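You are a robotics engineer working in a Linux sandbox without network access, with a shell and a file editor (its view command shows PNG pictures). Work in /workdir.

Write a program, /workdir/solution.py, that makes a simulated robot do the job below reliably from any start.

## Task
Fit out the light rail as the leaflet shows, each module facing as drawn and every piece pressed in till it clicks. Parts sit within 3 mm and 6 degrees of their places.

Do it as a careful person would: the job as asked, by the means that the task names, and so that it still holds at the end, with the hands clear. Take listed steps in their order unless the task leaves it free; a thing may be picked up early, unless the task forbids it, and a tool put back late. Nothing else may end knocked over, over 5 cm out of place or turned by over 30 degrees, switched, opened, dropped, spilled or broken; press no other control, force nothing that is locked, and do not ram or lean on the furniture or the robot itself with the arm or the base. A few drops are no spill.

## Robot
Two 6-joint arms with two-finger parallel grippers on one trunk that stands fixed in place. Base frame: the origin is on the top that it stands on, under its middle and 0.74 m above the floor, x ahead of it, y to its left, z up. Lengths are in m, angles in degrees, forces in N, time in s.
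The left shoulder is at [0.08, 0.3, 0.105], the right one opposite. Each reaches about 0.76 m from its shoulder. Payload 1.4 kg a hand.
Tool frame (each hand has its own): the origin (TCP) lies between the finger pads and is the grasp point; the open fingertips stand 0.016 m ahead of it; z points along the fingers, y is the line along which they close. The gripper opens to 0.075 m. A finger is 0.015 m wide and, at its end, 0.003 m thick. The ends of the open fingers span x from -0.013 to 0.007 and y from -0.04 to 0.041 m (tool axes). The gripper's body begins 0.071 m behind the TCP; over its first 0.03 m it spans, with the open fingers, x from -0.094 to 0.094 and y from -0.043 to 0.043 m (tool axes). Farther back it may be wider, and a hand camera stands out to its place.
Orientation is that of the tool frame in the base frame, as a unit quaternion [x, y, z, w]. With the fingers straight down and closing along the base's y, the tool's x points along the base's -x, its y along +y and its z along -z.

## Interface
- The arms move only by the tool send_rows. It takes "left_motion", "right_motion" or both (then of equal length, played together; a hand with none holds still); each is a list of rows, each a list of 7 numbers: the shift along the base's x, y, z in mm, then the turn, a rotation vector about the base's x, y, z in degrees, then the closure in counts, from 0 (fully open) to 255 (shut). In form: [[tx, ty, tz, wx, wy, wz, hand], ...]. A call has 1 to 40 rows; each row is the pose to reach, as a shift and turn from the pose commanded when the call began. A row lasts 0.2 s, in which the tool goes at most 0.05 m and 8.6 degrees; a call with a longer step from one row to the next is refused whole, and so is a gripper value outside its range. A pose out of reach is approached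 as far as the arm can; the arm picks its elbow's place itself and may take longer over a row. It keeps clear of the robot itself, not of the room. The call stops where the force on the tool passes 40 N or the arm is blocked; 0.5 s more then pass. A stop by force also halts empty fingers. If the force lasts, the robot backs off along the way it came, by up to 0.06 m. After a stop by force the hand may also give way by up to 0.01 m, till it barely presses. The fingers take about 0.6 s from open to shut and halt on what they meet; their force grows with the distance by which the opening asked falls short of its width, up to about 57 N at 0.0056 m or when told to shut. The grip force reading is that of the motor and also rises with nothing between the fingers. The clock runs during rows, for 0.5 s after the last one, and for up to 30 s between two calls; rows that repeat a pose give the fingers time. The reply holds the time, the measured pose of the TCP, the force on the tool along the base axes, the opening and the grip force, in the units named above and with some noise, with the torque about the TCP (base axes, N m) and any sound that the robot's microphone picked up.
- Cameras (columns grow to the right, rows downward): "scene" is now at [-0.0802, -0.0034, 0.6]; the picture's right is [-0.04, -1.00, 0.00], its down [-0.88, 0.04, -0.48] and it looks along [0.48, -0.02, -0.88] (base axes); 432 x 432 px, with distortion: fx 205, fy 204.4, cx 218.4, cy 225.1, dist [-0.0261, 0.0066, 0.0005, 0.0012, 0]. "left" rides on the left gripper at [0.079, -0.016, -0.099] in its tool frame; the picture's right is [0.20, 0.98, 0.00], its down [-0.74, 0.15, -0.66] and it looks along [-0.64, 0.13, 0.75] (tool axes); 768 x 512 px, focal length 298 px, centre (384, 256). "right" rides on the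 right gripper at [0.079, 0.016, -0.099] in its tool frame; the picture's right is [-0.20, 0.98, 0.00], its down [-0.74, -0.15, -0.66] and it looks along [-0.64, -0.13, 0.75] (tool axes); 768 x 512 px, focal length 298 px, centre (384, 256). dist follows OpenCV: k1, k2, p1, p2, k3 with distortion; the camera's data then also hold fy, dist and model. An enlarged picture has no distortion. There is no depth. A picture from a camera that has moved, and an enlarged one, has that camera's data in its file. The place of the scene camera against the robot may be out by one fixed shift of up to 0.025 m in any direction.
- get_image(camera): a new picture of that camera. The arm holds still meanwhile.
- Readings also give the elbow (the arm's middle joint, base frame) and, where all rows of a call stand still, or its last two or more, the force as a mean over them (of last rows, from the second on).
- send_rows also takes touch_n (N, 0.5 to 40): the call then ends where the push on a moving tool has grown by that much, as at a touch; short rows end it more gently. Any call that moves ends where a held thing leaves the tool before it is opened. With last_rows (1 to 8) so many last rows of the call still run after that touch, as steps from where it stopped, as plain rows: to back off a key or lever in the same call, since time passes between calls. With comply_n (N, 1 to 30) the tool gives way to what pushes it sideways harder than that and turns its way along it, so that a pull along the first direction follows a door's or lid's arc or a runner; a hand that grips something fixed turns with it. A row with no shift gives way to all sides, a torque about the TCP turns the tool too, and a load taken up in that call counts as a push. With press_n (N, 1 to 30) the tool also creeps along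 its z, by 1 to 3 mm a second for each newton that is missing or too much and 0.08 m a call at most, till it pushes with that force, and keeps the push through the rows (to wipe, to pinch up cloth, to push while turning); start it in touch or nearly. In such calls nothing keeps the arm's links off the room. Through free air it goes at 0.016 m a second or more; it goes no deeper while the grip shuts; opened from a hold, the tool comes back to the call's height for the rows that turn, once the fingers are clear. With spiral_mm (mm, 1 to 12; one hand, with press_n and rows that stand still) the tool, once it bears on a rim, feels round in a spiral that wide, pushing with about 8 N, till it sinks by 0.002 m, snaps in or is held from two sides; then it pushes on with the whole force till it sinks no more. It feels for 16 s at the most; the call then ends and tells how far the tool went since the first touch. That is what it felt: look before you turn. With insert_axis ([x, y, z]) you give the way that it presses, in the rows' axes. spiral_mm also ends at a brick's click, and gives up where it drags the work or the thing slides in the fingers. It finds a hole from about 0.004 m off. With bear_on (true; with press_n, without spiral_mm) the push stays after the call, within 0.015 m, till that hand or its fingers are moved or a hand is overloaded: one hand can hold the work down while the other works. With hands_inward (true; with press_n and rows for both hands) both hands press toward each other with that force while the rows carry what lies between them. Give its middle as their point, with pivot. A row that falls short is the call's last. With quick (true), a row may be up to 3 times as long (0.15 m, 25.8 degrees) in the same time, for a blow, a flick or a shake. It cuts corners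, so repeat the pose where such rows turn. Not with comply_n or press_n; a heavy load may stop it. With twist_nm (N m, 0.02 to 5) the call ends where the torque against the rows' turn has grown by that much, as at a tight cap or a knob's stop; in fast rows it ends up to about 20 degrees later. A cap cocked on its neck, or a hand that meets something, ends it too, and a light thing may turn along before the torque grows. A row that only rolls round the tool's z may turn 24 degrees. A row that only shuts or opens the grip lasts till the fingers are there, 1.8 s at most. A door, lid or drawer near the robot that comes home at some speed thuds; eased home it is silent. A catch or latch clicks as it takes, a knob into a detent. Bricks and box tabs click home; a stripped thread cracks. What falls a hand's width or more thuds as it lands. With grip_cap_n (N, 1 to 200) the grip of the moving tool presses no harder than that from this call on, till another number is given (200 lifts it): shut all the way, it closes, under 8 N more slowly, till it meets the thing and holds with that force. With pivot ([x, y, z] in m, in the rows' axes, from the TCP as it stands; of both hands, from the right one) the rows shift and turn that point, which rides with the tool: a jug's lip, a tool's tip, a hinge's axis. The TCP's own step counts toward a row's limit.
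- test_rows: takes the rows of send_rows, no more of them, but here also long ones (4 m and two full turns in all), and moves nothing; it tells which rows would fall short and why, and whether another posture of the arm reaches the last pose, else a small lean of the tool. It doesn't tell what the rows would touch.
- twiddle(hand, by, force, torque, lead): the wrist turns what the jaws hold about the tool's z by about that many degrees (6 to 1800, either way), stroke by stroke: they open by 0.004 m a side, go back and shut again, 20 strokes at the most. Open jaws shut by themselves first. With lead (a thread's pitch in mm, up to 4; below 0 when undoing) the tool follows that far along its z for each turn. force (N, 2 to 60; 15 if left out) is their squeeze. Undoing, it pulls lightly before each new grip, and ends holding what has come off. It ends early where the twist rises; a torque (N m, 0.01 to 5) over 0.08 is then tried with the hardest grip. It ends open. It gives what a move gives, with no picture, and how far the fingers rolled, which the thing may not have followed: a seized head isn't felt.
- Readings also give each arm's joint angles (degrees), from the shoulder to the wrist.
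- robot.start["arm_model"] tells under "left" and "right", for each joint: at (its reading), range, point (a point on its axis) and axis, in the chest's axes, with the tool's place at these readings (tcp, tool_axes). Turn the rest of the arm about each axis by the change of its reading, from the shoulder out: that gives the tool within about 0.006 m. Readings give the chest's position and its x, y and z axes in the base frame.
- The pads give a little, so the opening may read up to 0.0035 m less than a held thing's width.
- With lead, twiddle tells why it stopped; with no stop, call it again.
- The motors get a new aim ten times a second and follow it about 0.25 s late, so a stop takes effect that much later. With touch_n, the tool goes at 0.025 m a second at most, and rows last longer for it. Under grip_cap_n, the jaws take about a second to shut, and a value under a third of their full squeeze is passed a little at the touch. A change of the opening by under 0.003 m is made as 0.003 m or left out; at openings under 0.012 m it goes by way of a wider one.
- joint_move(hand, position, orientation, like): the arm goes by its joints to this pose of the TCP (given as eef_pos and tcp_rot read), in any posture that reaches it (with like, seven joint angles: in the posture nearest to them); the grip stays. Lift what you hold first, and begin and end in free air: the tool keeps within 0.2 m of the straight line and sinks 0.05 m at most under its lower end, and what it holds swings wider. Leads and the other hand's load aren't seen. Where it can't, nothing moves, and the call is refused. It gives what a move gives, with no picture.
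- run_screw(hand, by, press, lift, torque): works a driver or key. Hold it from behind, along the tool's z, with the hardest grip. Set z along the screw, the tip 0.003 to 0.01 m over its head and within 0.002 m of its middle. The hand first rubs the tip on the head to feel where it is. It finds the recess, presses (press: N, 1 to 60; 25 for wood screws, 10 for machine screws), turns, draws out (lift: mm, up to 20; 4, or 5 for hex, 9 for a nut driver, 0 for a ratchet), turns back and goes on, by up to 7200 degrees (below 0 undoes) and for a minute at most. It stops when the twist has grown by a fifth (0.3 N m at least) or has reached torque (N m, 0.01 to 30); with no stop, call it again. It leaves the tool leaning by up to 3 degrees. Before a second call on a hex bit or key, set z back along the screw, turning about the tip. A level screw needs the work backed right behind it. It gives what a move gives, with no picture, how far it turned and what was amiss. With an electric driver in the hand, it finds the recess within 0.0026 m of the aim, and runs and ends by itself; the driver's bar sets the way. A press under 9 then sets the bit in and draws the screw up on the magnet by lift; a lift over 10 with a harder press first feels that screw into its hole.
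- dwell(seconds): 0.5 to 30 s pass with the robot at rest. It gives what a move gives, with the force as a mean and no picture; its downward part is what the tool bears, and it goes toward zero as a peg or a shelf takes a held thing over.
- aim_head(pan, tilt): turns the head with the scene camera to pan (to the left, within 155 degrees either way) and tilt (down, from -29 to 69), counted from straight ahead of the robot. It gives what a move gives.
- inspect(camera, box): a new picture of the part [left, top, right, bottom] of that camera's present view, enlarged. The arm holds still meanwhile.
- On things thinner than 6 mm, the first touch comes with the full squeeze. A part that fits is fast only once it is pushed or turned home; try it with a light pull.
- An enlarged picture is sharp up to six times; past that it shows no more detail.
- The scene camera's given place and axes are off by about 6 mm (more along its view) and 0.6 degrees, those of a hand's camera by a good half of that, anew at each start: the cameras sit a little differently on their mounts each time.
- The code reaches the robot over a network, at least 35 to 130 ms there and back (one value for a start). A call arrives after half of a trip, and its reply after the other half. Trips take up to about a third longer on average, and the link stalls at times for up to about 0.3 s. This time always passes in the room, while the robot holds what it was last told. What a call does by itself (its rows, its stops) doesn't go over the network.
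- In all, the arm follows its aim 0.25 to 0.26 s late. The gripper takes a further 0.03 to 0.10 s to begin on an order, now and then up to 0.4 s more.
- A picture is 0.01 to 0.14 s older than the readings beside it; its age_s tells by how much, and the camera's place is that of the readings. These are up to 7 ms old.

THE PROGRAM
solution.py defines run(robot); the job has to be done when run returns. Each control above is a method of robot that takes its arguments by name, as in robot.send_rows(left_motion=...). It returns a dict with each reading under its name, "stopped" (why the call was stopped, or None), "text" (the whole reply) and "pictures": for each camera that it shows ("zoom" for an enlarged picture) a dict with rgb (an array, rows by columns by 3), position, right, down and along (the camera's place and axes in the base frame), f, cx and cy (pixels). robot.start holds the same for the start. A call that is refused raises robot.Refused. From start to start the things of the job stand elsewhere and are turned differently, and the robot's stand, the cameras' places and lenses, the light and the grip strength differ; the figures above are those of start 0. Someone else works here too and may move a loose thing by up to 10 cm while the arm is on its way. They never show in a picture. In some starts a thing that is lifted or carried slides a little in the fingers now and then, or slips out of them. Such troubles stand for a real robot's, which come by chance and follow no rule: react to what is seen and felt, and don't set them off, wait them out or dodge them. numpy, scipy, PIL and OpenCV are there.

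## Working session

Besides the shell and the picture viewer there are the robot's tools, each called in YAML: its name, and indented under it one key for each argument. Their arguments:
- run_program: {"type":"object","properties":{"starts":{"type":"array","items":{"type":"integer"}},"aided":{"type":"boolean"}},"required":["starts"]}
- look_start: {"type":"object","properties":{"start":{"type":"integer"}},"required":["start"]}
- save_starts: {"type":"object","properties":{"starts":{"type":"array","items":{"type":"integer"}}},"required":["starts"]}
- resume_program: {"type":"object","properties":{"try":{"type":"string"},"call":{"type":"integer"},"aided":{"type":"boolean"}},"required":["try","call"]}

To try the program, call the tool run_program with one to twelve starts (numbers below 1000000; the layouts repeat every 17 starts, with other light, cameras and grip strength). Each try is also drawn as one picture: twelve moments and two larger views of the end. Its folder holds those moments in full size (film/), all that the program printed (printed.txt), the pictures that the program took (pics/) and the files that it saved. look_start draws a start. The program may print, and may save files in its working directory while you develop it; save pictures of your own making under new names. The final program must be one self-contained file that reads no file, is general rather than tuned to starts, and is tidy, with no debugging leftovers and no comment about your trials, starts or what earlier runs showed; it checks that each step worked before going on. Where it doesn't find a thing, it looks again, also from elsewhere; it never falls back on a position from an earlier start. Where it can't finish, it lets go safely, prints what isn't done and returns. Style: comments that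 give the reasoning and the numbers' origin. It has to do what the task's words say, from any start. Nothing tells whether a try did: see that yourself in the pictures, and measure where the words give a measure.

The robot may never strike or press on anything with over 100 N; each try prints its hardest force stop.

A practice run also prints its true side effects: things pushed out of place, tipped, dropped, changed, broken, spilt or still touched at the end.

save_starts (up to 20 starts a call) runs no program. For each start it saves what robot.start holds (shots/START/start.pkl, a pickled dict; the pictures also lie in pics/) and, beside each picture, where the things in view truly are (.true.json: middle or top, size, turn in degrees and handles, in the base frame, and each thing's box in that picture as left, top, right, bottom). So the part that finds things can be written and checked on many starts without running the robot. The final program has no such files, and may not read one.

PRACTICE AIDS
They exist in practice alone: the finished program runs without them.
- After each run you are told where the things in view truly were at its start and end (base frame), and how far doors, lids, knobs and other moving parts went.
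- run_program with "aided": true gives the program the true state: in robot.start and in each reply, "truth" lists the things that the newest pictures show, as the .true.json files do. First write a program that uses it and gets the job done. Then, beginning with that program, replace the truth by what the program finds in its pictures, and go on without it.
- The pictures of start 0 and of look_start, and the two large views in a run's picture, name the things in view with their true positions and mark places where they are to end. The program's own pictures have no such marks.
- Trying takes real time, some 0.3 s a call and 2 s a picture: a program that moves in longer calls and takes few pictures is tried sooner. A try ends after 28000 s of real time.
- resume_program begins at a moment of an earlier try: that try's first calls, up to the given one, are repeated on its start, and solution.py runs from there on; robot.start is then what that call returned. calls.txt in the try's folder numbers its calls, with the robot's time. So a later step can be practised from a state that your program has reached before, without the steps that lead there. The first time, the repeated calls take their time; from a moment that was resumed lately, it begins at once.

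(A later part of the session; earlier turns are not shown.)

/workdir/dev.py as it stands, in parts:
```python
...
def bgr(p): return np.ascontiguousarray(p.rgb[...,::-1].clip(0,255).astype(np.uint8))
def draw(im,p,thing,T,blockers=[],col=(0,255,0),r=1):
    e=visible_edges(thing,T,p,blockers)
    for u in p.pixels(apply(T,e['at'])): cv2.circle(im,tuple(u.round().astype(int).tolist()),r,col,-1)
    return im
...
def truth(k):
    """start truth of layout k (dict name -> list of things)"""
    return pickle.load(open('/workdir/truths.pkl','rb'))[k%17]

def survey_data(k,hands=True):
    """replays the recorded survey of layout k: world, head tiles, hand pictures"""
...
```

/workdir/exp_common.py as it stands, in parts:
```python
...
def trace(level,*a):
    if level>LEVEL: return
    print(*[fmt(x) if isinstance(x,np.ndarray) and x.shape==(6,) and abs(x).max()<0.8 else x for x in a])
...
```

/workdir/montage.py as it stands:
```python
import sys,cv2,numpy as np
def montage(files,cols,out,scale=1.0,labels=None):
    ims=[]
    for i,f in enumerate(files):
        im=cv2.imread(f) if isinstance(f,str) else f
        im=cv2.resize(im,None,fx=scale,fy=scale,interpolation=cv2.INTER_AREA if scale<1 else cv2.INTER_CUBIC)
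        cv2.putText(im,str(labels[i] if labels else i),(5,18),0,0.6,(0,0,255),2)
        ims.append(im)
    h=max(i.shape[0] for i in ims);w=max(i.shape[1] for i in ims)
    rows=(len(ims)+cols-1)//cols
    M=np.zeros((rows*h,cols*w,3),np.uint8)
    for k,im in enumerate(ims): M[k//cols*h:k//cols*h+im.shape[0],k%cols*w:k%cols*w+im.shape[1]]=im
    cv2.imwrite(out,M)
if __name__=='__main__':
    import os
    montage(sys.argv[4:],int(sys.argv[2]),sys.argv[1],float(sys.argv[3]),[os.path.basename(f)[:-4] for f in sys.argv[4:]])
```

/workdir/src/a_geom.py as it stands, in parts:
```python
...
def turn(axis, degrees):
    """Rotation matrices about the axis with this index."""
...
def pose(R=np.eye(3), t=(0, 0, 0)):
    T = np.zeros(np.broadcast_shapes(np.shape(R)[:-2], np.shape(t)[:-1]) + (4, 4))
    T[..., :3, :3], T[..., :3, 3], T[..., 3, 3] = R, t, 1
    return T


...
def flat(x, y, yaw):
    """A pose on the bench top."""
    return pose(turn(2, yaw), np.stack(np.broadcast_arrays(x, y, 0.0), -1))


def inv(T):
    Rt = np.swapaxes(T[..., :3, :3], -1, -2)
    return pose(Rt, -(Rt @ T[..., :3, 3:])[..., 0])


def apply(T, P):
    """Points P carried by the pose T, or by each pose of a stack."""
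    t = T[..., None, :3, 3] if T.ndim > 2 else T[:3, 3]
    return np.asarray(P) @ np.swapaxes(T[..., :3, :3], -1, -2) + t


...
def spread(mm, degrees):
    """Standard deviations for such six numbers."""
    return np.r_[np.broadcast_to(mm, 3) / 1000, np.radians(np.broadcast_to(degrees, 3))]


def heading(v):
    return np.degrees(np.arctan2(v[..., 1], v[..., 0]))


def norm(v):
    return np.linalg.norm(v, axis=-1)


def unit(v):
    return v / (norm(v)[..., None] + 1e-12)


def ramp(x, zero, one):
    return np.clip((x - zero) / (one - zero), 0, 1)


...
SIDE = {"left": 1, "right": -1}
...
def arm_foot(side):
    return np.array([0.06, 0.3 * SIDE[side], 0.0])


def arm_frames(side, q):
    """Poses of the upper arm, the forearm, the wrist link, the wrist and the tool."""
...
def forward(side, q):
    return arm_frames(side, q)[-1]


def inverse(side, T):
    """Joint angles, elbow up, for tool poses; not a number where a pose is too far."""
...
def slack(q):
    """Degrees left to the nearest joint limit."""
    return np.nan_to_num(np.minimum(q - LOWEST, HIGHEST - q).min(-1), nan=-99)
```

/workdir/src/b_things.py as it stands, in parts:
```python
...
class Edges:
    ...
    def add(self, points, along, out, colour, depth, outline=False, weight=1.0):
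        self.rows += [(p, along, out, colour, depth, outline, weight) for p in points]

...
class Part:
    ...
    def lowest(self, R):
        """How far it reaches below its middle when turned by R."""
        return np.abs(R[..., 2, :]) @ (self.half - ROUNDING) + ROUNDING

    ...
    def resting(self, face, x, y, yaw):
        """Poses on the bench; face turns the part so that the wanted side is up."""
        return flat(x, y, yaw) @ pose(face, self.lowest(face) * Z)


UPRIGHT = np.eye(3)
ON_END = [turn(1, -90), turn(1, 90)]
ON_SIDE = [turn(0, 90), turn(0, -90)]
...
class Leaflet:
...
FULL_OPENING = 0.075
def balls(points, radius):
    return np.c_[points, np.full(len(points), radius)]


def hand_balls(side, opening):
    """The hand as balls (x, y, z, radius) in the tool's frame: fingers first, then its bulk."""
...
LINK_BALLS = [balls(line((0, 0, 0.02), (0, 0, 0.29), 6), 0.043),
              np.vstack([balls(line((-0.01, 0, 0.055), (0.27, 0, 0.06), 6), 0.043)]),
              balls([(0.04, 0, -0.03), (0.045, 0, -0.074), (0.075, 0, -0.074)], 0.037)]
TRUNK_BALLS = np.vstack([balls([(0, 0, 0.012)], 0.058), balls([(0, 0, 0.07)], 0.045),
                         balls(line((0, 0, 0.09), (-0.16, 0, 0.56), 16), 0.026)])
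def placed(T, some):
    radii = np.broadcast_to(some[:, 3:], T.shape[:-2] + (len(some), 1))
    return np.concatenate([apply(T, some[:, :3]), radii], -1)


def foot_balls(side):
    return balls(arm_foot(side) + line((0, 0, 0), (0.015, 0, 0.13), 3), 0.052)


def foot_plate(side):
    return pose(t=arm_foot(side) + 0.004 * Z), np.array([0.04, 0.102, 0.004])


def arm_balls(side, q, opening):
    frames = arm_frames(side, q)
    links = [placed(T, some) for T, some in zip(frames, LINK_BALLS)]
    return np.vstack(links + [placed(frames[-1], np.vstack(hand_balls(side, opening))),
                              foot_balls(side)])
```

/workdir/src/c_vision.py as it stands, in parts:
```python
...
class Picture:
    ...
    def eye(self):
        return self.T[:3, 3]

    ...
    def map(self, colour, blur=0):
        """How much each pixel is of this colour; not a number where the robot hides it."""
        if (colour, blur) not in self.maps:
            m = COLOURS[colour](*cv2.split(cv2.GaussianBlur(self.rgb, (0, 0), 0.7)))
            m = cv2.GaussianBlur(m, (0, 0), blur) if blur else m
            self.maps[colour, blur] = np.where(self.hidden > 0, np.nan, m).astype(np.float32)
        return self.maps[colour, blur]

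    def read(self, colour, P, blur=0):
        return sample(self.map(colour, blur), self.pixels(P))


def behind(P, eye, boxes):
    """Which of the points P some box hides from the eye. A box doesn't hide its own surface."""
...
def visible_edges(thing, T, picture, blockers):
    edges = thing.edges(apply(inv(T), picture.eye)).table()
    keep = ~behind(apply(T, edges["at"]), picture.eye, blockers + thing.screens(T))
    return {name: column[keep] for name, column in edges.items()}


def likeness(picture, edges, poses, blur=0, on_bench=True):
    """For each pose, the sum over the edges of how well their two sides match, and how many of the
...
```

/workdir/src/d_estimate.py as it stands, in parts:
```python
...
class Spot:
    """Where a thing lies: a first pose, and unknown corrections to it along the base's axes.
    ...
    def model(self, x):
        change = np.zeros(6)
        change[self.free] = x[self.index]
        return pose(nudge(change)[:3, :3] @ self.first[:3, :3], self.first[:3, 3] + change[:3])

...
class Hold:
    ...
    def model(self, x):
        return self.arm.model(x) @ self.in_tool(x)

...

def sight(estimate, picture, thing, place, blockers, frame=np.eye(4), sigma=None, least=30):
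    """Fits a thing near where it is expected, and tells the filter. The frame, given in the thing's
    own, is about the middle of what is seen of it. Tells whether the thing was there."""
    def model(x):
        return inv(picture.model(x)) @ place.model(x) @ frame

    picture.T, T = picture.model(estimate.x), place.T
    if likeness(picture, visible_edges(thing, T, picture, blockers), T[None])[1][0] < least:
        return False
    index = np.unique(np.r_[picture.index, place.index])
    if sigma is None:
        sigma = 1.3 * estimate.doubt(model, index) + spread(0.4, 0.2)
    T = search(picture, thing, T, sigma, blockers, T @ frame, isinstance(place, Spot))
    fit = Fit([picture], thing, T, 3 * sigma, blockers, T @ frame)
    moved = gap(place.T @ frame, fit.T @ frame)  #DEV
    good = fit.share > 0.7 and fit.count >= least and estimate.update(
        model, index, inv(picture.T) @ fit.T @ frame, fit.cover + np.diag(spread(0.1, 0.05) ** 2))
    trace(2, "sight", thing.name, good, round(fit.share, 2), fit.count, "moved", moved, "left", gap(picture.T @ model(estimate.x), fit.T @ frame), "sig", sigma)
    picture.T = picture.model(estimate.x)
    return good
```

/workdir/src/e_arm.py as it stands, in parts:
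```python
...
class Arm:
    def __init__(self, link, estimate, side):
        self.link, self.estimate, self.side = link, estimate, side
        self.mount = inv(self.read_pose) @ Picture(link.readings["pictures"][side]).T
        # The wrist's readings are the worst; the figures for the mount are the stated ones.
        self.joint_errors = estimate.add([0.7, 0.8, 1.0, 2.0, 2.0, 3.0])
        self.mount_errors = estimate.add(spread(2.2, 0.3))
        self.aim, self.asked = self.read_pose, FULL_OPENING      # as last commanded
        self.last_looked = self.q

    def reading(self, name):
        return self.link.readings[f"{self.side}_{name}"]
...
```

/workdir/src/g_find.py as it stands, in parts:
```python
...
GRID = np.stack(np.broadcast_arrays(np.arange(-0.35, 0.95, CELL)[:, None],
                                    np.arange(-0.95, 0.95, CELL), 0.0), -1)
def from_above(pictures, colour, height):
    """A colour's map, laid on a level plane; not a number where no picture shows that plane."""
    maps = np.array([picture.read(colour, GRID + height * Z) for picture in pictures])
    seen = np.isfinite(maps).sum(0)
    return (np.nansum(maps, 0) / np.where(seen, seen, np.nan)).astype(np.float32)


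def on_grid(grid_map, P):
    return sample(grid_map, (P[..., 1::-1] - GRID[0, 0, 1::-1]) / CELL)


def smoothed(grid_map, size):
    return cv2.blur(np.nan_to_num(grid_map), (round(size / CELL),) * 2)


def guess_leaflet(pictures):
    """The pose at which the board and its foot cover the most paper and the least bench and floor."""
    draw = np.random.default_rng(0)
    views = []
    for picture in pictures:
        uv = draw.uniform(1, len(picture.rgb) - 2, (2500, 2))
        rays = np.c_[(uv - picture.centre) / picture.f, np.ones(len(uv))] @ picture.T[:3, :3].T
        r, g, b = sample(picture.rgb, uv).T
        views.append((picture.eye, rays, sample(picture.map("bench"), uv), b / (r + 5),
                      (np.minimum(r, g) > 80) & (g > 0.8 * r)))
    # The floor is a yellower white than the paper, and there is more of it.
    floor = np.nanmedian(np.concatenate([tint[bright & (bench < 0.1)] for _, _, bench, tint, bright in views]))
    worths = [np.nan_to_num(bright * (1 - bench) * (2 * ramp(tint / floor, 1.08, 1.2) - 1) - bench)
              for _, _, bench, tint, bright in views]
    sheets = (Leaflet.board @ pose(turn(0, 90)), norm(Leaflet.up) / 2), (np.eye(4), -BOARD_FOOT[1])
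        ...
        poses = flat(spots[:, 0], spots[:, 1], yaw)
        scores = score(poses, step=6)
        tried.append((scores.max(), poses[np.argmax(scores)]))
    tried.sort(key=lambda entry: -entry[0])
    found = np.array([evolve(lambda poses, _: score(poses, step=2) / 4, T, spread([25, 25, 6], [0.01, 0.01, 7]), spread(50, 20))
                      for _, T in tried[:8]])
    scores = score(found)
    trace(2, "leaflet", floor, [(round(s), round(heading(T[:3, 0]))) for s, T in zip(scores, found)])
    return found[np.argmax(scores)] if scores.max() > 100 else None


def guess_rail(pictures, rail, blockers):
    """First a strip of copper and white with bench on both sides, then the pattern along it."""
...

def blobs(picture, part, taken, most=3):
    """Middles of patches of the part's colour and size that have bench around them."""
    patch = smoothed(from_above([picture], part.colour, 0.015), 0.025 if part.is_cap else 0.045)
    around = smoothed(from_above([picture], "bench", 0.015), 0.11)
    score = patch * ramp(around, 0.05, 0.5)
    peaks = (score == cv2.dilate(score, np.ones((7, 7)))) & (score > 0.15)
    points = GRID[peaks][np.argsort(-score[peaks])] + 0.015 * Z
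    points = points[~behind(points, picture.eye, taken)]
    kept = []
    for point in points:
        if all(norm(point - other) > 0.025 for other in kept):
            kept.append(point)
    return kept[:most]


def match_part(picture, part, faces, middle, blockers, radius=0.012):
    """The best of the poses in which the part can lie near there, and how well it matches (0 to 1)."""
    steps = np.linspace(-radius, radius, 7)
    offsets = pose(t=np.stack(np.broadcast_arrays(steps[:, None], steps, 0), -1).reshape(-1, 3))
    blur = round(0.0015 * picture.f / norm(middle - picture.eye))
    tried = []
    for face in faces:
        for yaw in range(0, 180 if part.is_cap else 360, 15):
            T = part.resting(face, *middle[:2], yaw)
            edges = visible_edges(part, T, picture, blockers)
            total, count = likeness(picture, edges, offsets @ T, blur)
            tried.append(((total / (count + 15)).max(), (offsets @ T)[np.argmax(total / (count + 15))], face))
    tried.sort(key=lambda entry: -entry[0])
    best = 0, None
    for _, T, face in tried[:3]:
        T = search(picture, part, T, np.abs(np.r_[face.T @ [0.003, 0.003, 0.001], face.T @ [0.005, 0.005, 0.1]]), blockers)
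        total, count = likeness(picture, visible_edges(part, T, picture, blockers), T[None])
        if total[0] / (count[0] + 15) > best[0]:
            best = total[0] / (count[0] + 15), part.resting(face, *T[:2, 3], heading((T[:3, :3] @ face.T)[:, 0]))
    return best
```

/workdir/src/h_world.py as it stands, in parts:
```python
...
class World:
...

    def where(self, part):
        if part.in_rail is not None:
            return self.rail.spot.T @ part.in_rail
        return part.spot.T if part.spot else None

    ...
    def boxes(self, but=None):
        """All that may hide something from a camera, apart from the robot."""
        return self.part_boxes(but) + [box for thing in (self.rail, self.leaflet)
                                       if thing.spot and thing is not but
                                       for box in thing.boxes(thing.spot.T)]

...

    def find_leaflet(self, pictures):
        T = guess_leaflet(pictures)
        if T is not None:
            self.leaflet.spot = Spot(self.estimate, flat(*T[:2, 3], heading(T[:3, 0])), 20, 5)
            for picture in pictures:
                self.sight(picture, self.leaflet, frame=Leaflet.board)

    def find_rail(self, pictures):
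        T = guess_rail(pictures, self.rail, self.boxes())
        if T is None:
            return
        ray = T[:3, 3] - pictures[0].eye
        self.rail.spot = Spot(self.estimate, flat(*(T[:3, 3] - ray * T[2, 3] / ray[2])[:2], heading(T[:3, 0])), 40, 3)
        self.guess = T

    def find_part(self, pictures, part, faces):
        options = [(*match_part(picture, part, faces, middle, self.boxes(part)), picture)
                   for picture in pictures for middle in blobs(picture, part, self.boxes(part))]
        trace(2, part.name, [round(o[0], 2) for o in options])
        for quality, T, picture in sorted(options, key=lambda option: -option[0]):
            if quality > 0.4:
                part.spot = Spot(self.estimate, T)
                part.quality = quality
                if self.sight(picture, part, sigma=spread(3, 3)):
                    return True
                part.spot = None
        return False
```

```bash
cd /workdir && export OMP_NUM_THREADS=1 OPENBLAS_NUM_THREADS=1; git init -q . 2>/dev/null; mv src/h_world.py src/k_world.py; sed -i 's/\[a-h\]_/[a-z]_/' dev.py
cat > src/h_room.py <<'E'
# ------------------------------------------------------------------ keeping clear

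PARKED = np.array([50.0, -8, 68, 85, 0, 0])       # the hand is then above the leaflet's top


def box_distance(P, T, half):
    beyond = abs(apply(inv(T), P)) - half
    return norm(np.maximum(beyond, 0)) + np.minimum(beyond.max(-1), 0)


def ball_distance(some, others):
    return (norm(some[..., None, :3] - others[..., None, :, :3]) - others[..., None, :, 3]).min(-1)


class Room:
    """All that one arm has to keep clear of, but for the part that it is after."""

    def __init__(self, world, arm, but=None):
        self.side, self.bench = arm.side, world.bench
        self.boxes = world.boxes(but) + [foot_plate(side) for side in SIDE]
        other = world.other(arm)
        self.balls = np.vstack([TRUNK_BALLS + [0, 0, 0, 0.005],
                                arm_balls(other.side, other.q if but is None else other.parked,
                                          FULL_OPENING) + [0, 0, 0, 0.015]])

    def clearance(self, q, opening, load=None):
        """Metres to spare in each posture of a stack, beyond 1.5 mm for the fingers and 4 mm for
        the rest, whose place is less well known. A load is given as balls in the tool's frame."""
        frames = arm_frames(self.side, q)
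        fingers, bulk = hand_balls(self.side, opening)
        hand = [fingers + [0, 0, 0, 0.0015], bulk + [0, 0, 0, 0.004]]
        hand = placed(frames[-1], np.vstack(hand if load is None else hand + [load]))
        links = [placed(T, some + [0, 0, 0, 0.004]) for T, some in zip(frames, LINK_BALLS)]
        body = np.concatenate([hand, *links], 1)
        points = body[..., :3].reshape(-1, 3)
        near = points[:, 2].copy()
        low, high = points.min(0) - 0.1, points.max(0) + 0.1
        for T, half in self.boxes:
            k = norm(points - T[:3, 3]) < norm(half) + 0.09
            near[k] = np.minimum(near[k], box_distance(points[k], T, half))
        others = self.balls[((self.balls[:, :3] > low) & (self.balls[:, :3] < high)).all(1)]
        near = near.reshape(body.shape[:2])
        coarse = slice(len(fingers), None)
        if len(others):
            near[:, coarse] = np.minimum(near[:, coarse], ball_distance(body[:, coarse], others))
        own = np.concatenate([links[0][:, :4], np.broadcast_to(foot_balls(self.side), (len(q), 3, 4))], 1)
        near[:, :hand.shape[1]] = np.minimum(near[:, :hand.shape[1]], ball_distance(hand, own))
        return (near - body[..., 3]).min(1)

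    def route(self, start, goal, opening, load=None):
        """Corners of a way in joint space, or None. Either end may first draw up toward the parked
        posture. The way should be short and keep 30 mm clear, since a moving arm cuts corners;
        a load should stay over the bench."""
        def drawn_up(q):
            return [q + share * [0, 1, 1, 1, 1, 0] * (PARKED - q) for share in np.array([0, 0.15, 0.3, 0.6, 1])[:, None]]

        def leg(a, b):
            q = np.linspace(a, b, 2 + int(abs(b - a).max() / 2.5))
            spare = self.clearance(q, opening, load)
            risk = 10 * ramp(spare, 0.03, 0) ** 2
            if load is not None:
                risk += 10 * (1 - np.nan_to_num(on_grid(self.bench, forward(self.side, q)[:, :3, 3])))
            return abs(b - a).max() * (1 + risk.mean()) if spare.min() > least else np.inf

        least = min(0.004, self.clearance(np.array([start, goal]), opening, load).min() - 0.002)
        firsts = [(leg(start, q), q) for q in drawn_up(start)]
        lasts = [(leg(q, goal), q) for q in drawn_up(goal)]
        ways = [(a + b + leg(p, q), [p, q, goal]) for a, p in firsts for b, q in lasts if a + b < np.inf]
        cost, corners = min(ways, key=lambda way: way[0], default=(np.inf, None))
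        return corners if cost < np.inf else None
E
cat > src/i_plan.py <<'E'
# ------------------------------------------------------------------ choosing grasps
# The wrist rolls only 118 degrees each way, the hand can tilt only so far before it meets the
# bench, and each arm reaches only part of it. So a part may have to be put down and taken anew:
# to turn it, to stand it up, to fetch it nearer or to pass it to the other arm.

PAD = 0.008           # the middle of the pads, ahead of the TCP
INSET = 0.005         # how far inside a part's edge that middle goes: the tips then clear the rail
SPARE = 0.016         # opening beyond a part's width
HOVER = 0.05


class Grasps:
    """All the ways to take a part: the tool's poses in its frame, and the widths held."""

    def __init__(self, part):
        rows = []
        for k in range(3 if part.is_cap else 2):          # never across a module's button
            u, v, across = np.eye(3)[[k - 2, k - 1, k]]
            for out in (a * u + b * v for a in (-1, 0, 1) for b in (-1, 0, 1) if a or b):
                for tilt in range(-50, 51, 5):
                    z = turn(k, tilt) @ unit(-out)
                    for y in (across, -across):
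                        T = pose(np.c_[np.cross(y, z), y, z], out * (part.half - INSET) - PAD * z)
                        seats = k == 1 and out[2] == 1 and out[0] == 0 and abs(tilt) <= 35
                        rows.append((T, 2 * part.half[k], 0.4 * (out @ out - 1) + 0.2 * (k != 1), seats))
        self.poses, self.widths, self.costs, self.seats = map(np.array, zip(*rows))
        self.openings = np.minimum(self.widths + SPARE, FULL_OPENING)


def hover(T, straight_up=False):
    """The pose from which a tool pose is approached: half way between above and behind it."""
    way = Z if straight_up else unit(Z - T[..., :3, 2])
    return pose(T[..., :3, :3], T[..., :3, 3] + HOVER * way)


def over_bench(T):
    """Whether these tool poses keep either hand off the bench, with the fingers about level."""
    fingers, bulk = hand_balls("left", 0.05)
    hand = placed(T, np.vstack([fingers + [0, 0, 0, 0.003], bulk + [0, 0, 0, 0.006]]))
    return ((hand[..., 2] - hand[..., 3]).min(-1) > 0) & (abs(T[..., 2, 1]) < 0.6)


def posture_costs(side, T, least, straight_up=False):
    """What speaks against these tool poses: tilt and nearness to a joint's limit."""
    left = np.minimum(slack(inverse(side, T)), slack(inverse(side, hover(T, straight_up))))
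    tilt = np.degrees(np.arccos(np.clip(-T[..., 2, 2], -1, 1)))
    return np.where(left > least, ramp(left, 22, 0) ** 2 + 0.6 * (tilt / 45) ** 2, np.inf)


class Move:
    """One carry: an arm takes the part by a grasp and brings it to its seat or to a pose."""

    def __init__(self, arm, grasp, opening, goal, seats, cost):
        self.arm, self.grasp, self.opening = arm, grasp, opening
        self.goal, self.seats, self.cost = goal, seats, cost


class Planner:
    """Costs are tables with a row for each arm and a column for each grasp."""

    def __init__(self, world, part):
        self.world, self.part, self.grasps = world, part, Grasps(part)
        self.rooms = [Room(world, arm, part) for arm in world.arms]

    def checked(self, T, least, straight_up=False, allowed=True):
        """The costs of having the tool at the poses T, one for each grasp, with all that is near."""
        table = np.full((2, len(T)), np.inf)
        usable = np.flatnonzero(over_bench(T) & allowed)
        for costs, room in zip(table, self.rooms):
            costs[usable] = posture_costs(room.side, T[usable], least, straight_up)
            for opening in set(self.grasps.openings):
                k = np.flatnonzero((costs < np.inf) & (self.grasps.openings == opening))
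                if len(k):
                    low, high = T[k], hover(T[k], straight_up)
                    q = inverse(room.side, np.vstack([low, low + (high - low) / 3, high]))
                    spare = room.clearance(q, opening).reshape(3, -1).min(0)
                    costs[k] += np.where(spare > 0, 1.5 * ramp(spare, 0.01, 0) ** 2, np.inf)
        return table

    def seat_costs(self):
        """A cap goes in either way round."""
        seat = self.world.rail.spot.T @ self.part.seat()
        self.seats = np.array([seat, seat @ pose(turn(2, 180))][:1 + self.part.is_cap])
        return np.array([self.checked(seat @ self.grasps.poses, 5, True, self.grasps.seats)
                         for seat in self.seats])

    def set_down(self, face):
        """For each grasp, the part's pose when it is let go to lie on this face, and the cost of
        its lean. Where the hand would meet the bench, the part stands on an edge and tips over
        by half the angle at most from which it would fall the other way."""
        part, G = self.part, self.grasps.poses
        poses, costs = np.tile(part.resting(face, 0, 0, 0), (len(G), 1, 1)), np.full(len(G), np.inf)
        axis = G[:, :3, 1] @ face.T
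        tipping = np.degrees(np.arctan2(abs(np.cross(axis, Z) @ face) @ part.half, abs(face[2]) @ part.half))
        for lean in (24, -24, 16, -16, 8, -8, 0):
            R = Rotation.from_rotvec(lean * axis, degrees=True).as_matrix() @ face
            T = pose(R, np.outer(part.lowest(R), Z))
            k = over_bench(T @ G) & (abs(axis[:, 2]) < 0.1) & (abs(lean) <= tipping / 2)
            poses[k], costs[k] = T[k], abs(lean) / 20
        return poses, costs

    def free_spots(self):
        points = GRID[::12, ::12].reshape(-1, 3)
        points = points[on_grid(smoothed(self.world.bench, 0.14), points) > 0.95]
        reach = np.array([norm(points - arm_foot(side)) for side in SIDE]).min(0)
        points = points[(reach > 0.17) & (reach < 0.52) & (norm(points) > 0.13)]
        for T, half in self.rooms[0].boxes:
            points = points[box_distance(points + 0.02 * Z, T, half) > 0.055]
        return points

    def plan(self):
        """The first move of the cheapest way to the part's seat, or None."""
        part, grasps, T = self.part, self.grasps, self.part.spot.T
        take = self.checked(T @ grasps.poses, 1.5) + grasps.costs
        seating = self.seat_costs()
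        direct = take + seating
        if direct.min() > 3.5 and take.min() < np.inf and seating.min() < np.inf:
            move = self.by_way_of_bench(take, seating.min(0))
            if move and move.cost < direct.min():
                return move
        seat, a, g = np.unravel_index(np.argmin(direct), direct.shape)
        if direct.min() == np.inf:
            return None
        return Move(self.world.arms[a], grasps.poses[g], grasps.openings[g], self.seats[seat], True, direct.min())

    def by_way_of_bench(self, take, seating):
        """Value iteration over the free spots. They are first costed by reach alone; only those on
        the best way are checked against what is near, until that way holds up."""
        part, grasps, points = self.part, self.grasps, self.free_spots()
        if not len(points):
            return None
        up = part.spot.T[2, :3]
        faces = [face for face in (UPRIGHT, *ON_END, *ON_SIDE)
                 if face is UPRIGHT or face[2] @ up > 0.7 or up[2] < -0.7]
        spots = flat(points[:, :1], points[:, 1:2], np.arange(0, 360, 30)).reshape(-1, 1, 4, 4)
        stations, puts, takes = [], [], []
        for face in faces:
            lying, (leaning, lean_costs) = part.resting(face, 0, 0, 0), self.set_down(face)
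            stations += [(spot[0], lying, leaning, lean_costs) for spot in spots]
            put, again = np.full((2, len(spots), 2, len(grasps.poses)), np.inf, np.float32)
            k = np.flatnonzero(lean_costs < np.inf)
            for a, side in enumerate(SIDE):
                near = np.flatnonzero(norm(spots[:, 0, :3, 3] - arm_foot(side)) < 0.58)[:, None]
                put[near, a, k] = posture_costs(side, spots[near[:, 0]] @ (leaning @ grasps.poses)[k], 7) + lean_costs[k]
            again[..., lean_costs == 0] = (put + grasps.costs)[..., lean_costs == 0]
            puts.append(put)
            takes.append(again)
        puts, takes, verified = np.vstack(puts) + 2, np.vstack(takes), set()
        useful = ((takes < np.inf).any(0) | (take < np.inf)).ravel()
        puts, takes = (table.reshape(len(stations), -1)[:, useful] for table in (puts, takes))
        take, columns = take.ravel()[useful], np.flatnonzero(useful)
        for _ in range(150):
            holding, lying_costs = [seating.ravel()[useful]], []
            for _ in range(4):
                lying_costs.append((takes + holding[-1]).min(1))
                holding.append((puts + lying_costs[-1][:, None]).min(0))
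                if min((take + costs).min() for costs in holding[1:]) < 3 * len(holding):
                    break
            stops = 1 + np.argmin([(take + costs).min() for costs in holding[1:]])
            first = g = np.argmin(take + holding[stops])
            cost, way = take[g] + holding[stops][g], []
            if cost == np.inf:
                return None
            for n in reversed(range(stops)):
                way.append(np.argmin(puts[:, g] + lying_costs[n]))
                g = np.argmin(takes[way[-1]] + holding[n])
            if verified.issuperset(way):
                a, g = divmod(columns[first], len(grasps.poses))
                spot, _, leaning, _ = stations[way[0]]
                trace(2, "way", stops, len(verified), round(cost, 1))
                return Move(self.world.arms[a], grasps.poses[g], grasps.openings[g], spot @ leaning[g], False, cost)
            for s in set(way) - verified:
                spot, lying, leaning, lean_costs = stations[s]
                put = self.checked(spot @ leaning @ grasps.poses, 7, allowed=lean_costs < np.inf) + lean_costs
                puts[s] = put.ravel()[useful] + 2
                takes[s] = np.where(lean_costs == 0, put + grasps.costs, np.inf).ravel()[useful]
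                verified.add(s)
        return None
E
python - <<'E'
s=open('/workdir/src/k_world.py').read()
s=s.replace('''    def where(self, part):''','''    def other(self, arm):
        return self.arms[arm is self.arms[0]]

    def where(self, part):''')
open('/workdir/src/k_world.py','w').write(s)
s=open('/workdir/src/e_arm.py').read()
s=s.replace('''        self.last_looked = self.q

    def reading''','''        self.last_looked, self.parked = self.q, PARKED * [SIDE[side], 1, 1, 1, 1, 1]

    def reading''')
open('/workdir/src/e_arm.py','w').write(s)
E
cat > t.py <<'E'
exec(open('/workdir/dev.py').read())
LEVEL=int(os.environ.get('L',1))
out={}
for k in map(int,sys.argv[1:] or range(17)):
    w,P,V=survey_data(k);t0=time.time()
    L=guess_leaflet(P) if k==7 else None
    tl=[t for t in truth(k) if 'leaf' in t['name']]
    w.leaflet.spot=Spot(w.estimate,flat(*tl[0]['centre'][:2],tl[0]['yaw']) if tl else flat(*L[:2,3],heading(L[:3,0])))
    T=guess_rail(P,w.rail,w.boxes());ray=T[:3,3]-P[0].eye
    T=flat(*(T[:3, 3] - ray * T[2, 3] / ray[2])[:2], heading(T[:3, 0]))
    out[k]=(w.leaflet.spot.T,T,from_above(P,'bench',0))
    print(k,T[:2,3]*1000,heading(T[:3,0]))
pickle.dump(out,open('/tmp/lay.pkl','wb'))
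E
sed -i 's/scores.max() > 100/scores.max() > 40/' src/g_find.py; python t.py; grep -o "turned [-0-9.]* degrees" runs/013*/printed.txt | head -1; python -c "
import pickle;print(pickle.load(open('truths.pkl','rb'))[0][0])"
```

```text
0 [414.37 236.79] 44.64460796062451
1 [475.79 164.72] 44.5750652954909
2 [ 221.28 -149.9 ] 90.32252621887024
3 [380.81 280.02] 44.83316778939646
4 [259.27 134.11] 45.84254387528664
5 [305.69 199.51] 45.54180811578671
6 [ 221.97 -112.57] 90.03494903446303
7 [ 224.78 -240.69] 90.6439912641291
8 [391.9  256.74] 45.16872562126502
9 [399.39 259.18] 44.95116110491587
10 [ 236.27 -212.24] 89.91943175547551
11 [226.73 -92.42] 90.54940996933674
12 [299.87 193.15] 44.501780866029804
13 [380.1  237.25] 44.640390991421235
14 [245.5  309.38] 89.86293238222768
15 [322.9  181.61] 44.30839027286558
16 [336.53 194.45] 44.60486308347938
{'name': 'feed module', 'centre': [0.735, 0.383, 0.013], 'size': [0.058, 0.04, 0.026], 'yaw': 100.0, 'tilt': 0, 'foot_top_z': [0.0, 0.026]}
```

```bash
cd /workdir && export OMP_NUM_THREADS=1 OPENBLAS_NUM_THREADS=1; python - <<'E'
s=open('/workdir/src/d_estimate.py').read()
s=s.replace("frame=np.eye(4), sigma=None, least=30):","frame=np.eye(4), guess=None, sigma=None, least=30):")
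s=s.replace("picture.T, T = picture.model(estimate.x), place.T\n","picture.T, T = picture.model(estimate.x), place.T if guess is None else guess\n")
open('/workdir/src/d_estimate.py','w').write(s)
s=open('/workdir/src/k_world.py').read()
a=s.index('    def find_leaflet');b=s.index('    def find_part')
s=s[:a]+'''    def find_leaflet(self, pictures):
        T = guess_leaflet(pictures)
        if T is not None:
            self.leaflet.spot = Spot(self.estimate, flat(*T[:2, 3], heading(T[:3, 0])), 25, 4)

    def find_rail(self, pictures):
        T = guess_rail(pictures, self.rail, self.boxes())
        if T is None:
            return False
        self.rail.spot = Spot(self.estimate, flat(*T[:2, 3], heading(T[:3, 0])), 50, 3)
        shown = [likeness(picture, visible_edges(self.rail, T, picture, self.boxes(self.rail)), T[None])[1][0]
                 for picture in pictures]
        best = pictures[np.argmax(shown)]
        if not self.sight(best, self.rail, guess=T, sigma=spread([4, 3, 4], [1, 0.7, 0.7])):
            self.rail.spot = None
            return False
        for picture in pictures:
            if picture is not best:
                self.sight(picture, self.rail)
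        return True

'''+s[b:]
s=s.replace("        options = [(*match_part","        for picture in pictures:\n            picture.T = picture.model(self.estimate.x)\n        options = [(*match_part")
open('/workdir/src/k_world.py','w').write(s)
E
cat > t.py <<'E'
exec(open('/workdir/dev.py').read())
LEVEL=int(os.environ.get('L',1))
ims=[]
for k in map(int,sys.argv[1:] or range(17)):
    w,P,V=survey_data(k);t0=time.time()
    w.find_leaflet(P);ok=w.find_rail(P)
    for p in P: w.sight(p,w.leaflet,frame=Leaflet.board)
    t1=time.time()
    tr=truth(k);res=[]
    for part in sorted(w.parts,key=lambda p:('white','grey','dark').index(p.colour) if p.colour in ('white','grey','dark') else -1):
        if w.find_part(P,part,part.faces()[:1]):
            T=part.spot.T;c=[t for t in tr if t['name'].split()[0]==part.name.split()[-2 if part.is_cap else 0]]
            t=min(c,key=lambda t:norm(T[:2,3]-t['centre'][:2]));e=(T[:2,3]-t['centre'][:2])*1000
            yaw=heading(T[:3,2] if part.is_cap else T[:3,0])-t['yaw'];yaw=(yaw+90)%180-90 if part.is_cap else (yaw+180)%360-180
            res.append('%s %.2f (%.0f %.0f %.0f)'%(part.name[:3],part.quality,*e,yaw))
        else: res.append(part.name[:3]+' MISSING')
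    tl=[t for t in tr if 'leaf' in t['name']];L=w.leaflet.spot.T
    print(k,ok,'L',tl and ((L[:2,3]-tl[0]['centre'][:2])*1000).round(),tl and round(heading(L[:3,0])-tl[0]['yaw']),*res,'t %.0f %.0f'%(t1-t0,time.time()-t1))
    if len(sys.argv)>1:
      for p in P:
        im=bgr(p);draw(im,p,w.rail,w.rail.spot.T,r=0);draw(im,p,w.leaflet,L,col=(0,0,255))
        for part in w.parts:
            if part.spot: draw(im,p,part,part.spot.T,r=0,col=(0,255,255))
        ims.append(im)
if ims: montage(ims,5,'v/sv.png',0.8)
E
python t.py
```

```text
0 True L [49. 38.] 3 gre 0.51 (-3 -16 0) red 0.58 (-5 -12 0) yel 0.64 (-4 -13 -0) pur 0.76 (-3 -12 -0) whi 0.53 (-3 -14 0) fee MISSING fir 0.73 (-2 -14 0) sec 0.46 (-3 -14 72) t 3 5
1 True L [37. 41.] 2 gre MISSING red 0.72 (8 4 -1) yel MISSING pur 0.75 (6 4 1) whi 0.41 (10 2 -0) fee MISSING fir 0.73 (8 4 -1) sec 0.65 (9 3 -0) t 3 5
2 True L [-9.  2.] 0 gre 0.62 (-13 3 0) red 0.52 (-12 2 -0) yel 0.70 (-11 2 -0) pur 0.74 (-12 3 -0) whi MISSING fee MISSING fir 0.76 (-12 2 1) sec MISSING t 5 5
3 True L [-6.  5.] 0 gre 0.76 (-11 11 -0) red MISSING yel MISSING pur 0.71 (-9 7 -0) whi 0.72 (-11 8 -0) fee 0.70 (-11 10 0) fir 0.78 (-10 9 -0) sec 0.76 (-10 8 -1) t 4 4
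4 True L [20.  5.] -1 gre 0.76 (13 8 -1) red 0.45 (11 9 0) yel 0.55 (13 8 180) pur 0.71 (12 8 0) whi 0.75 (12 9 0) fee 0.77 (12 10 1) fir 0.78 (12 9 1) sec 0.76 (12 7 0) t 4 5
5 True L [3. 9.] 0 gre MISSING red 0.67 (-2 13 0) yel MISSING pur 0.70 (-4 14 0) whi 0.47 (-2 13 -2) fee 0.65 (-3 15 -0) fir 0.77 (-3 14 -0) sec 0.68 (-4 13 -0) t 4 5
6 True L [-14. -21.] 1 gre MISSING red 0.57 (-5 -11 -0) yel 0.60 (-3 -9 -0) pur 0.83 (-5 -10 1) whi MISSING fee 0.42 (-7 -11 0) fir 0.77 (-6 -11 0) sec 0.74 (-6 -11 -0) t 5 5
7 True L [] [] gre 0.73 (9 5 -0) red MISSING yel MISSING pur 0.60 (8 6 0) whi 0.62 (9 5 0) fee 0.52 (8 5 -0) fir 0.75 (8 6 -0) sec 0.75 (9 5 0) t 5 5
8 True L [  2. -12.] -1 gre 0.69 (-1 -11 -0) red MISSING yel MISSING pur 0.76 (-4 -13 1) whi 0.54 (-2 -11 1) fee 0.72 (-2 -12 0) fir 0.76 (-1 -11 -1) sec 0.71 (-2 -11 1) t 3 4
9 True L [12. -9.] -1 gre 0.64 (10 -4 0) red MISSING yel MISSING pur 0.68 (9 -4 -1) whi 0.65 (10 -3 -0) fee 0.46 (10 -3 0) fir 0.74 (8 -5 1) sec 0.69 (8 -4 -0) t 3 5
10 True L [  5. -15.] 0 gre MISSING red 0.43 (2 -14 -1) yel 0.55 (6 -13 -0) pur 0.84 (6 -13 0) whi MISSING fee MISSING fir 0.76 (4 -14 -0) sec 0.61 (2 -13 -1) t 5 5
11 True L [-9.  6.] 0 gre MISSING red 0.55 (-14 4 2) yel 0.59 (-14 4 -0) pur 0.74 (-15 3 0) whi 0.64 (-14 3 -0) fee 0.53 (-15 3 -1) fir 0.68 (-14 3 0) sec 0.59 (-16 4 -1) t 5 5
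12 True L [-10.  -2.] 0 gre 0.74 (-15 5 -0) red 0.61 (-13 2 -1) yel MISSING pur 0.59 (-14 3 0) whi 0.75 (-14 4 1) fee 0.69 (-15 4 -0) fir 0.75 (-16 3 1) sec 0.75 (-14 3 0) t 4 5
13 True L [ 10. -20.] 0 gre 0.76 (4 -14 -1) red MISSING yel MISSING pur 0.51 (8 -18 1) whi 0.62 (6 -17 0) fee 0.72 (5 -14 -1) fir 0.77 (5 -16 0) sec 0.67 (8 -19 1) t 3 5
14 True L [16. -3.] 0 gre 0.74 (11 -2 0) red 0.43 (10 -3 -0) yel MISSING pur 0.51 (10 -3 -1) whi 0.55 (10 -2 0) fee 0.49 (11 -1 179) fir 0.75 (10 -2 -0) sec 0.74 (11 -2 -0) t 5 6
15 True L [ 10. -20.] -1 gre 0.67 (6 -13 -1) red 0.65 (7 -15 0) yel MISSING pur 0.79 (6 -14 -1) whi 0.81 (7 -13 -1) fee 0.68 (5 -13 -0) fir 0.75 (9 -16 1) sec 0.73 (9 -17 -1) t 4 5
16 True L [21. -0.] 0 gre 0.71 (13 3 -1) red 0.59 (14 3 -3) yel MISSING pur 0.54 (13 4 -1) whi 0.51 (12 3 0) fee 0.74 (14 4 1) fir 0.77 (14 5 -1) sec 0.69 (12 4 0) t 4 5
```

```bash
cd /workdir && export OMP_NUM_THREADS=1 OPENBLAS_NUM_THREADS=1; python - <<'E'
s=open('/workdir/src/g_find.py').read()
a=s.index('def blobs');b=s.index('def match_part')
s=s[:a]+'''def blobs(pictures, part, taken):
    """Middles of patches of the part's colour and size that have bench around them, the likeliest
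    first, each with the picture that shows it."""
    found = []
    for picture in pictures:
        patch = smoothed(from_above([picture], part.colour, 0.015), 0.025 if part.is_cap else 0.045)
        bench = from_above([picture], "bench", 0.015)
        score = patch * ramp(smoothed(bench, 0.11) / (smoothed(1 + 0 * bench, 0.11) + 0.1), 0.1, 0.5)
        peaks = (score == cv2.dilate(score, np.ones((7, 7)))) & (score > 0.15)
        points = GRID[peaks] + 0.015 * Z
        reach = np.min([norm(points - arm_foot(side)) for side in SIDE], 0)
        k = ~behind(points, picture.eye, taken) & (reach < 0.8)
        found += [(value, point, picture) for value, point in zip(score[peaks][k], points[k])]
    kept = []
    for value, point, picture in sorted(found, key=lambda entry: -entry[0]):
        if all(norm(point - other) > 0.025 for other, *_ in kept):
            kept.append((point, picture, value))
    return kept


'''+s[b:]
open('/workdir/src/g_find.py','w').write(s)
E
cat > t.py <<'E'
exec(open('/workdir/dev.py').read())
LEVEL=int(os.environ.get('L',1))
ims=[]
for k in map(int,sys.argv[1:] or range(17)):
    w,P,V=survey_data(k);t0=time.time()
    w.find_leaflet(P);ok=w.find_rail(P)
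    for p in P: p.T=p.model(w.estimate.x)
    tr=truth(k);res=[]
    for part in sorted(w.parts[:7],key=lambda p:('white','grey','dark').index(p.colour) if p.colour in ('white','grey','dark') else -1):
        c=[t for t in tr if t['name'].split()[0]==part.name.split()[-2 if part.is_cap else 0]]
        B=blobs(P,part,w.boxes());s=''
        for pt,_,v in B:
            t=min(c,key=lambda t:norm(pt[:2]-t['centre'][:2]));good=norm(pt[:2]-t['centre'][:2])<0.04
            s+=('*' if good else '')+'%d '%(v*100)
            if good and not part.is_cap and not part.spot: part.spot=Spot(w.estimate,part.resting(UPRIGHT,*pt[:2],t['yaw']))
        res.append(part.name[:3]+' '+s)
    print(k,*res,sep='| ')
E
python t.py
```

```text
0| gre *94 | red *50 | yel *54 | pur *67 | whi 92 *83 80 74 74 65 65 63 58 56 55 52 44 43 42 42 42 42 41 40 40 40 38 38 36 36 34 34 34 20 18 | fee *99 69 62 60 60 59 57 49 49 47 47 47 47 47 47 47 46 46 46 46 45 45 45 44 42 42 41 40 37 36 36 35 35 35 34 34 34 34 34 33 32 32 31 26 24 24 23 23 19 19 18 16 16 16 15 | fir *89 *87 60 43 41 *41 39 37 24 24 24 22 22 22 20 20 20 19 18 17 17 16 15 15 15 15 
1| gre *78 | red *51 | yel *66 | pur *61 *23 | whi *93 86 77 61 61 60 57 54 53 50 47 47 46 44 43 42 42 41 38 37 36 33 33 32 22 21 19 16 | fee *99 82 68 67 63 62 60 51 47 47 47 47 47 46 46 46 46 46 46 45 41 40 39 36 35 35 35 34 34 33 33 33 33 31 30 30 29 28 27 27 26 25 24 21 19 16 16 15 | fir 100 *85 *82 62 59 49 41 36 35 32 30 30 28 24 24 23 22 22 22 20 20 19 19 19 18 18 18 16 15 15 
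2| gre *77 | red *77 | yel *65 | pur *66 | whi 83 82 82 81 79 73 64 63 *62 50 49 49 48 48 48 47 47 44 43 43 42 42 42 42 41 40 40 38 36 35 32 32 31 30 30 29 29 29 28 24 23 23 23 22 20 20 | fee 72 63 59 59 56 52 51 51 49 49 47 47 47 47 46 46 46 45 44 43 42 42 41 41 41 41 41 40 40 39 38 36 36 35 35 34 34 34 33 33 32 32 32 31 31 30 30 30 29 29 27 27 25 24 | fir *100 66 56 31 29 28 27 25 24 24 24 22 22 21 20 20 19 17 16 15 15 15 15 
3| gre *67 *54 *24 | red *78 | yel *85 | pur *68 | whi *80 74 67 58 51 46 44 43 43 43 43 43 42 40 40 37 37 36 34 29 29 28 26 26 24 22 22 | fee *78 77 74 65 65 62 61 57 55 53 51 51 48 48 47 46 46 46 45 45 44 43 43 43 43 42 36 26 23 22 22 18 17 16 | fir *100 *100 74 60 58 52 49 48 47 47 43 27 25 23 21 20 20 18 17 17 16 
4| gre *80 | red *74 | yel *63 | pur *52 | whi *82 81 69 67 57 46 46 46 46 45 44 43 43 41 40 40 37 37 36 35 35 34 34 34 33 30 28 23 21 | fee *96 61 60 59 59 59 55 54 54 51 50 48 47 45 43 43 42 42 41 41 41 41 40 40 40 40 40 39 35 34 33 33 33 31 31 31 30 30 27 27 26 26 | fir *100 *100 61 41 41 37 29 28 27 26 24 22 22 21 20 20 19 18 18 18 18 18 15 15 15 
5| gre *73 *36 *16 | red *65 | yel *77 | pur *76 | whi *80 75 65 60 53 53 52 47 45 44 43 43 43 42 42 41 41 41 40 40 40 35 25 22 | fee *89 79 78 65 60 59 53 47 47 44 41 41 41 41 40 38 37 35 35 34 29 28 21 20 19 18 18 17 15 15 | fir *100 *100 56 55 42 37 36 34 25 24 22 21 20 18 18 18 16 15 
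6| gre | red *51 | yel *63 | pur *57 | whi 84 76 71 62 *55 53 53 51 49 48 47 47 46 46 44 44 44 43 43 43 42 40 40 40 40 39 39 39 39 38 38 37 36 36 35 35 34 32 28 28 27 25 24 24 24 22 22 21 20 | fee *99 77 77 72 61 60 60 53 52 52 51 51 51 50 50 49 48 48 48 48 48 48 47 47 47 47 47 46 46 45 44 44 44 44 43 43 43 43 43 43 42 40 40 39 38 37 35 35 34 34 28 27 27 27 27 27 26 26 25 24 23 16 | fir *100 *100 80 78 76 70 53 51 44 39 35 34 28 28 27 26 23 23 22 21 20 19 19 18 17 15 15 
7| gre *70 | red *19 | yel | pur *61 | whi *92 86 71 67 65 63 60 60 57 55 50 47 44 41 40 39 38 38 38 35 35 34 33 32 31 31 31 30 30 30 29 28 28 26 25 23 21 19 | fee *98 66 65 64 63 62 59 58 58 55 53 52 52 52 52 52 52 51 51 51 51 50 50 49 49 49 48 48 48 48 48 48 48 47 46 46 45 44 44 43 43 43 42 42 42 41 40 40 39 35 32 29 28 23 17 17 15 15 | fir *100 *100 68 63 40 35 32 31 28 27 26 23 22 21 20 17 17 15 15 
8| gre *73 | red *50 | yel *94 | pur *67 | whi *75 72 70 68 54 44 44 43 41 41 40 40 39 35 35 33 32 32 30 29 28 27 27 24 | fee *96 71 68 62 62 60 58 58 51 48 48 46 45 45 44 43 43 43 43 42 42 42 42 42 41 39 38 35 34 33 33 22 18 15 | fir *100 *100 *100 59 58 49 49 48 46 45 42 40 39 31 26 24 23 22 20 20 20 18 17 16 15 15 
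9| gre *72 | red *68 | yel *93 | pur *70 | whi 86 *82 80 74 65 59 57 56 54 52 50 50 48 47 46 44 44 43 42 42 42 42 42 41 30 25 23 22 18 | fee *92 84 64 62 60 53 49 45 39 39 38 33 33 32 32 32 32 31 30 29 29 28 28 28 27 27 27 24 24 23 23 21 21 19 18 17 15 | fir *100 *100 87 56 56 53 44 43 41 41 40 40 36 35 26 23 23 21 19 17 
10| gre | red *64 | yel *69 | pur *66 | whi 87 82 81 69 65 58 57 52 49 49 49 48 47 47 45 44 44 44 44 43 43 42 41 40 36 36 35 34 33 31 30 30 30 28 26 25 24 23 22 22 21 | fee *68 61 61 60 60 57 51 51 49 49 48 47 46 45 44 44 44 43 43 43 43 43 42 42 42 41 41 41 41 41 40 39 37 34 34 33 33 33 32 32 31 31 31 31 31 30 29 28 28 27 27 26 26 25 25 24 22 21 20 17 | fir *100 *88 74 73 73 52 39 38 37 36 33 31 30 29 27 26 26 24 24 22 19 19 19 19 18 17 17 17 16 15 15 
11| gre | red *48 | yel *67 | pur *74 | whi 87 *83 82 77 72 72 71 69 68 59 50 50 50 49 48 48 48 48 48 48 47 47 47 43 42 42 41 40 40 40 40 39 38 38 35 33 32 32 30 30 28 27 27 25 25 24 24 24 23 21 17 16 | fee *94 91 89 81 76 63 61 59 53 52 51 50 49 48 47 47 46 46 46 46 45 45 44 44 43 43 42 42 42 41 41 40 40 40 40 39 39 39 38 38 35 35 35 34 33 30 30 29 29 29 28 28 26 24 17 17 | fir *100 *88 79 64 53 38 *37 32 30 29 29 27 24 23 23 21 21 20 20 18 18 18 17 16 16 16 15 
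12| gre *75 | red *62 | yel *77 | pur *85 | whi 75 72 *71 55 54 47 44 44 43 43 43 41 41 40 40 40 38 37 36 36 34 34 34 34 34 33 33 31 28 28 26 18 | fee *88 82 81 61 59 58 56 53 50 49 47 46 45 45 44 44 43 43 43 41 41 41 41 41 41 40 36 36 34 33 33 32 32 27 23 | fir *100 *100 58 55 44 44 42 33 33 25 22 21 21 20 16 
13| gre *67 | red *94 | yel *54 | pur *93 | whi *87 73 63 60 57 55 52 51 45 45 45 45 45 44 44 43 41 41 41 41 39 37 36 35 29 25 | fee *86 75 66 64 55 48 45 40 40 40 39 38 34 34 34 30 29 29 29 29 28 28 28 26 26 25 20 20 20 19 19 18 16 16 15 | fir *100 *100 *100 60 56 51 48 46 46 41 40 37 36 36 32 31 24 23 21 19 19 19 18 16 15 
14| gre *69 *20 | red *82 | yel | pur *79 | whi 78 *76 69 59 56 53 50 48 48 47 46 46 46 46 46 46 46 45 45 44 44 43 43 40 40 35 35 33 32 31 29 28 27 26 25 23 22 16 | fee *98 71 66 61 60 60 55 55 53 53 52 52 47 47 46 46 43 42 42 42 41 41 41 40 40 40 40 40 39 38 38 38 37 36 36 34 33 30 30 28 27 26 26 25 25 25 24 20 | fir *100 *100 76 75 38 37 35 31 31 31 30 30 29 26 19 
15| gre *84 | red *73 | yel *93 | pur *68 | whi *79 77 76 67 63 62 61 54 54 51 49 48 46 46 45 45 45 45 45 45 44 44 43 42 41 40 40 40 40 40 40 40 39 38 26 25 17 | fee *88 80 80 79 71 61 58 58 55 48 48 39 36 34 33 32 31 30 29 28 21 20 20 20 19 19 19 19 19 18 18 17 16 16 15 15 | fir *100 *100 70 62 57 42 40 37 36 35 31 25 25 22 22 20 19 17 17 17 17 17 
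16| gre *74 | red *64 | yel *65 | pur *92 | whi *87 78 70 60 56 46 45 45 45 44 44 43 37 37 37 35 33 32 32 31 31 30 30 29 25 23 23 18 | fee 79 *78 77 76 75 65 60 58 57 55 52 52 48 47 47 47 47 47 46 46 46 46 46 45 45 42 42 41 41 41 41 41 41 38 38 22 22 | fir *100 *100 58 55 46 44 43 40 38 38 36 36 24 22 21 21 20 19 19 17 15 
```

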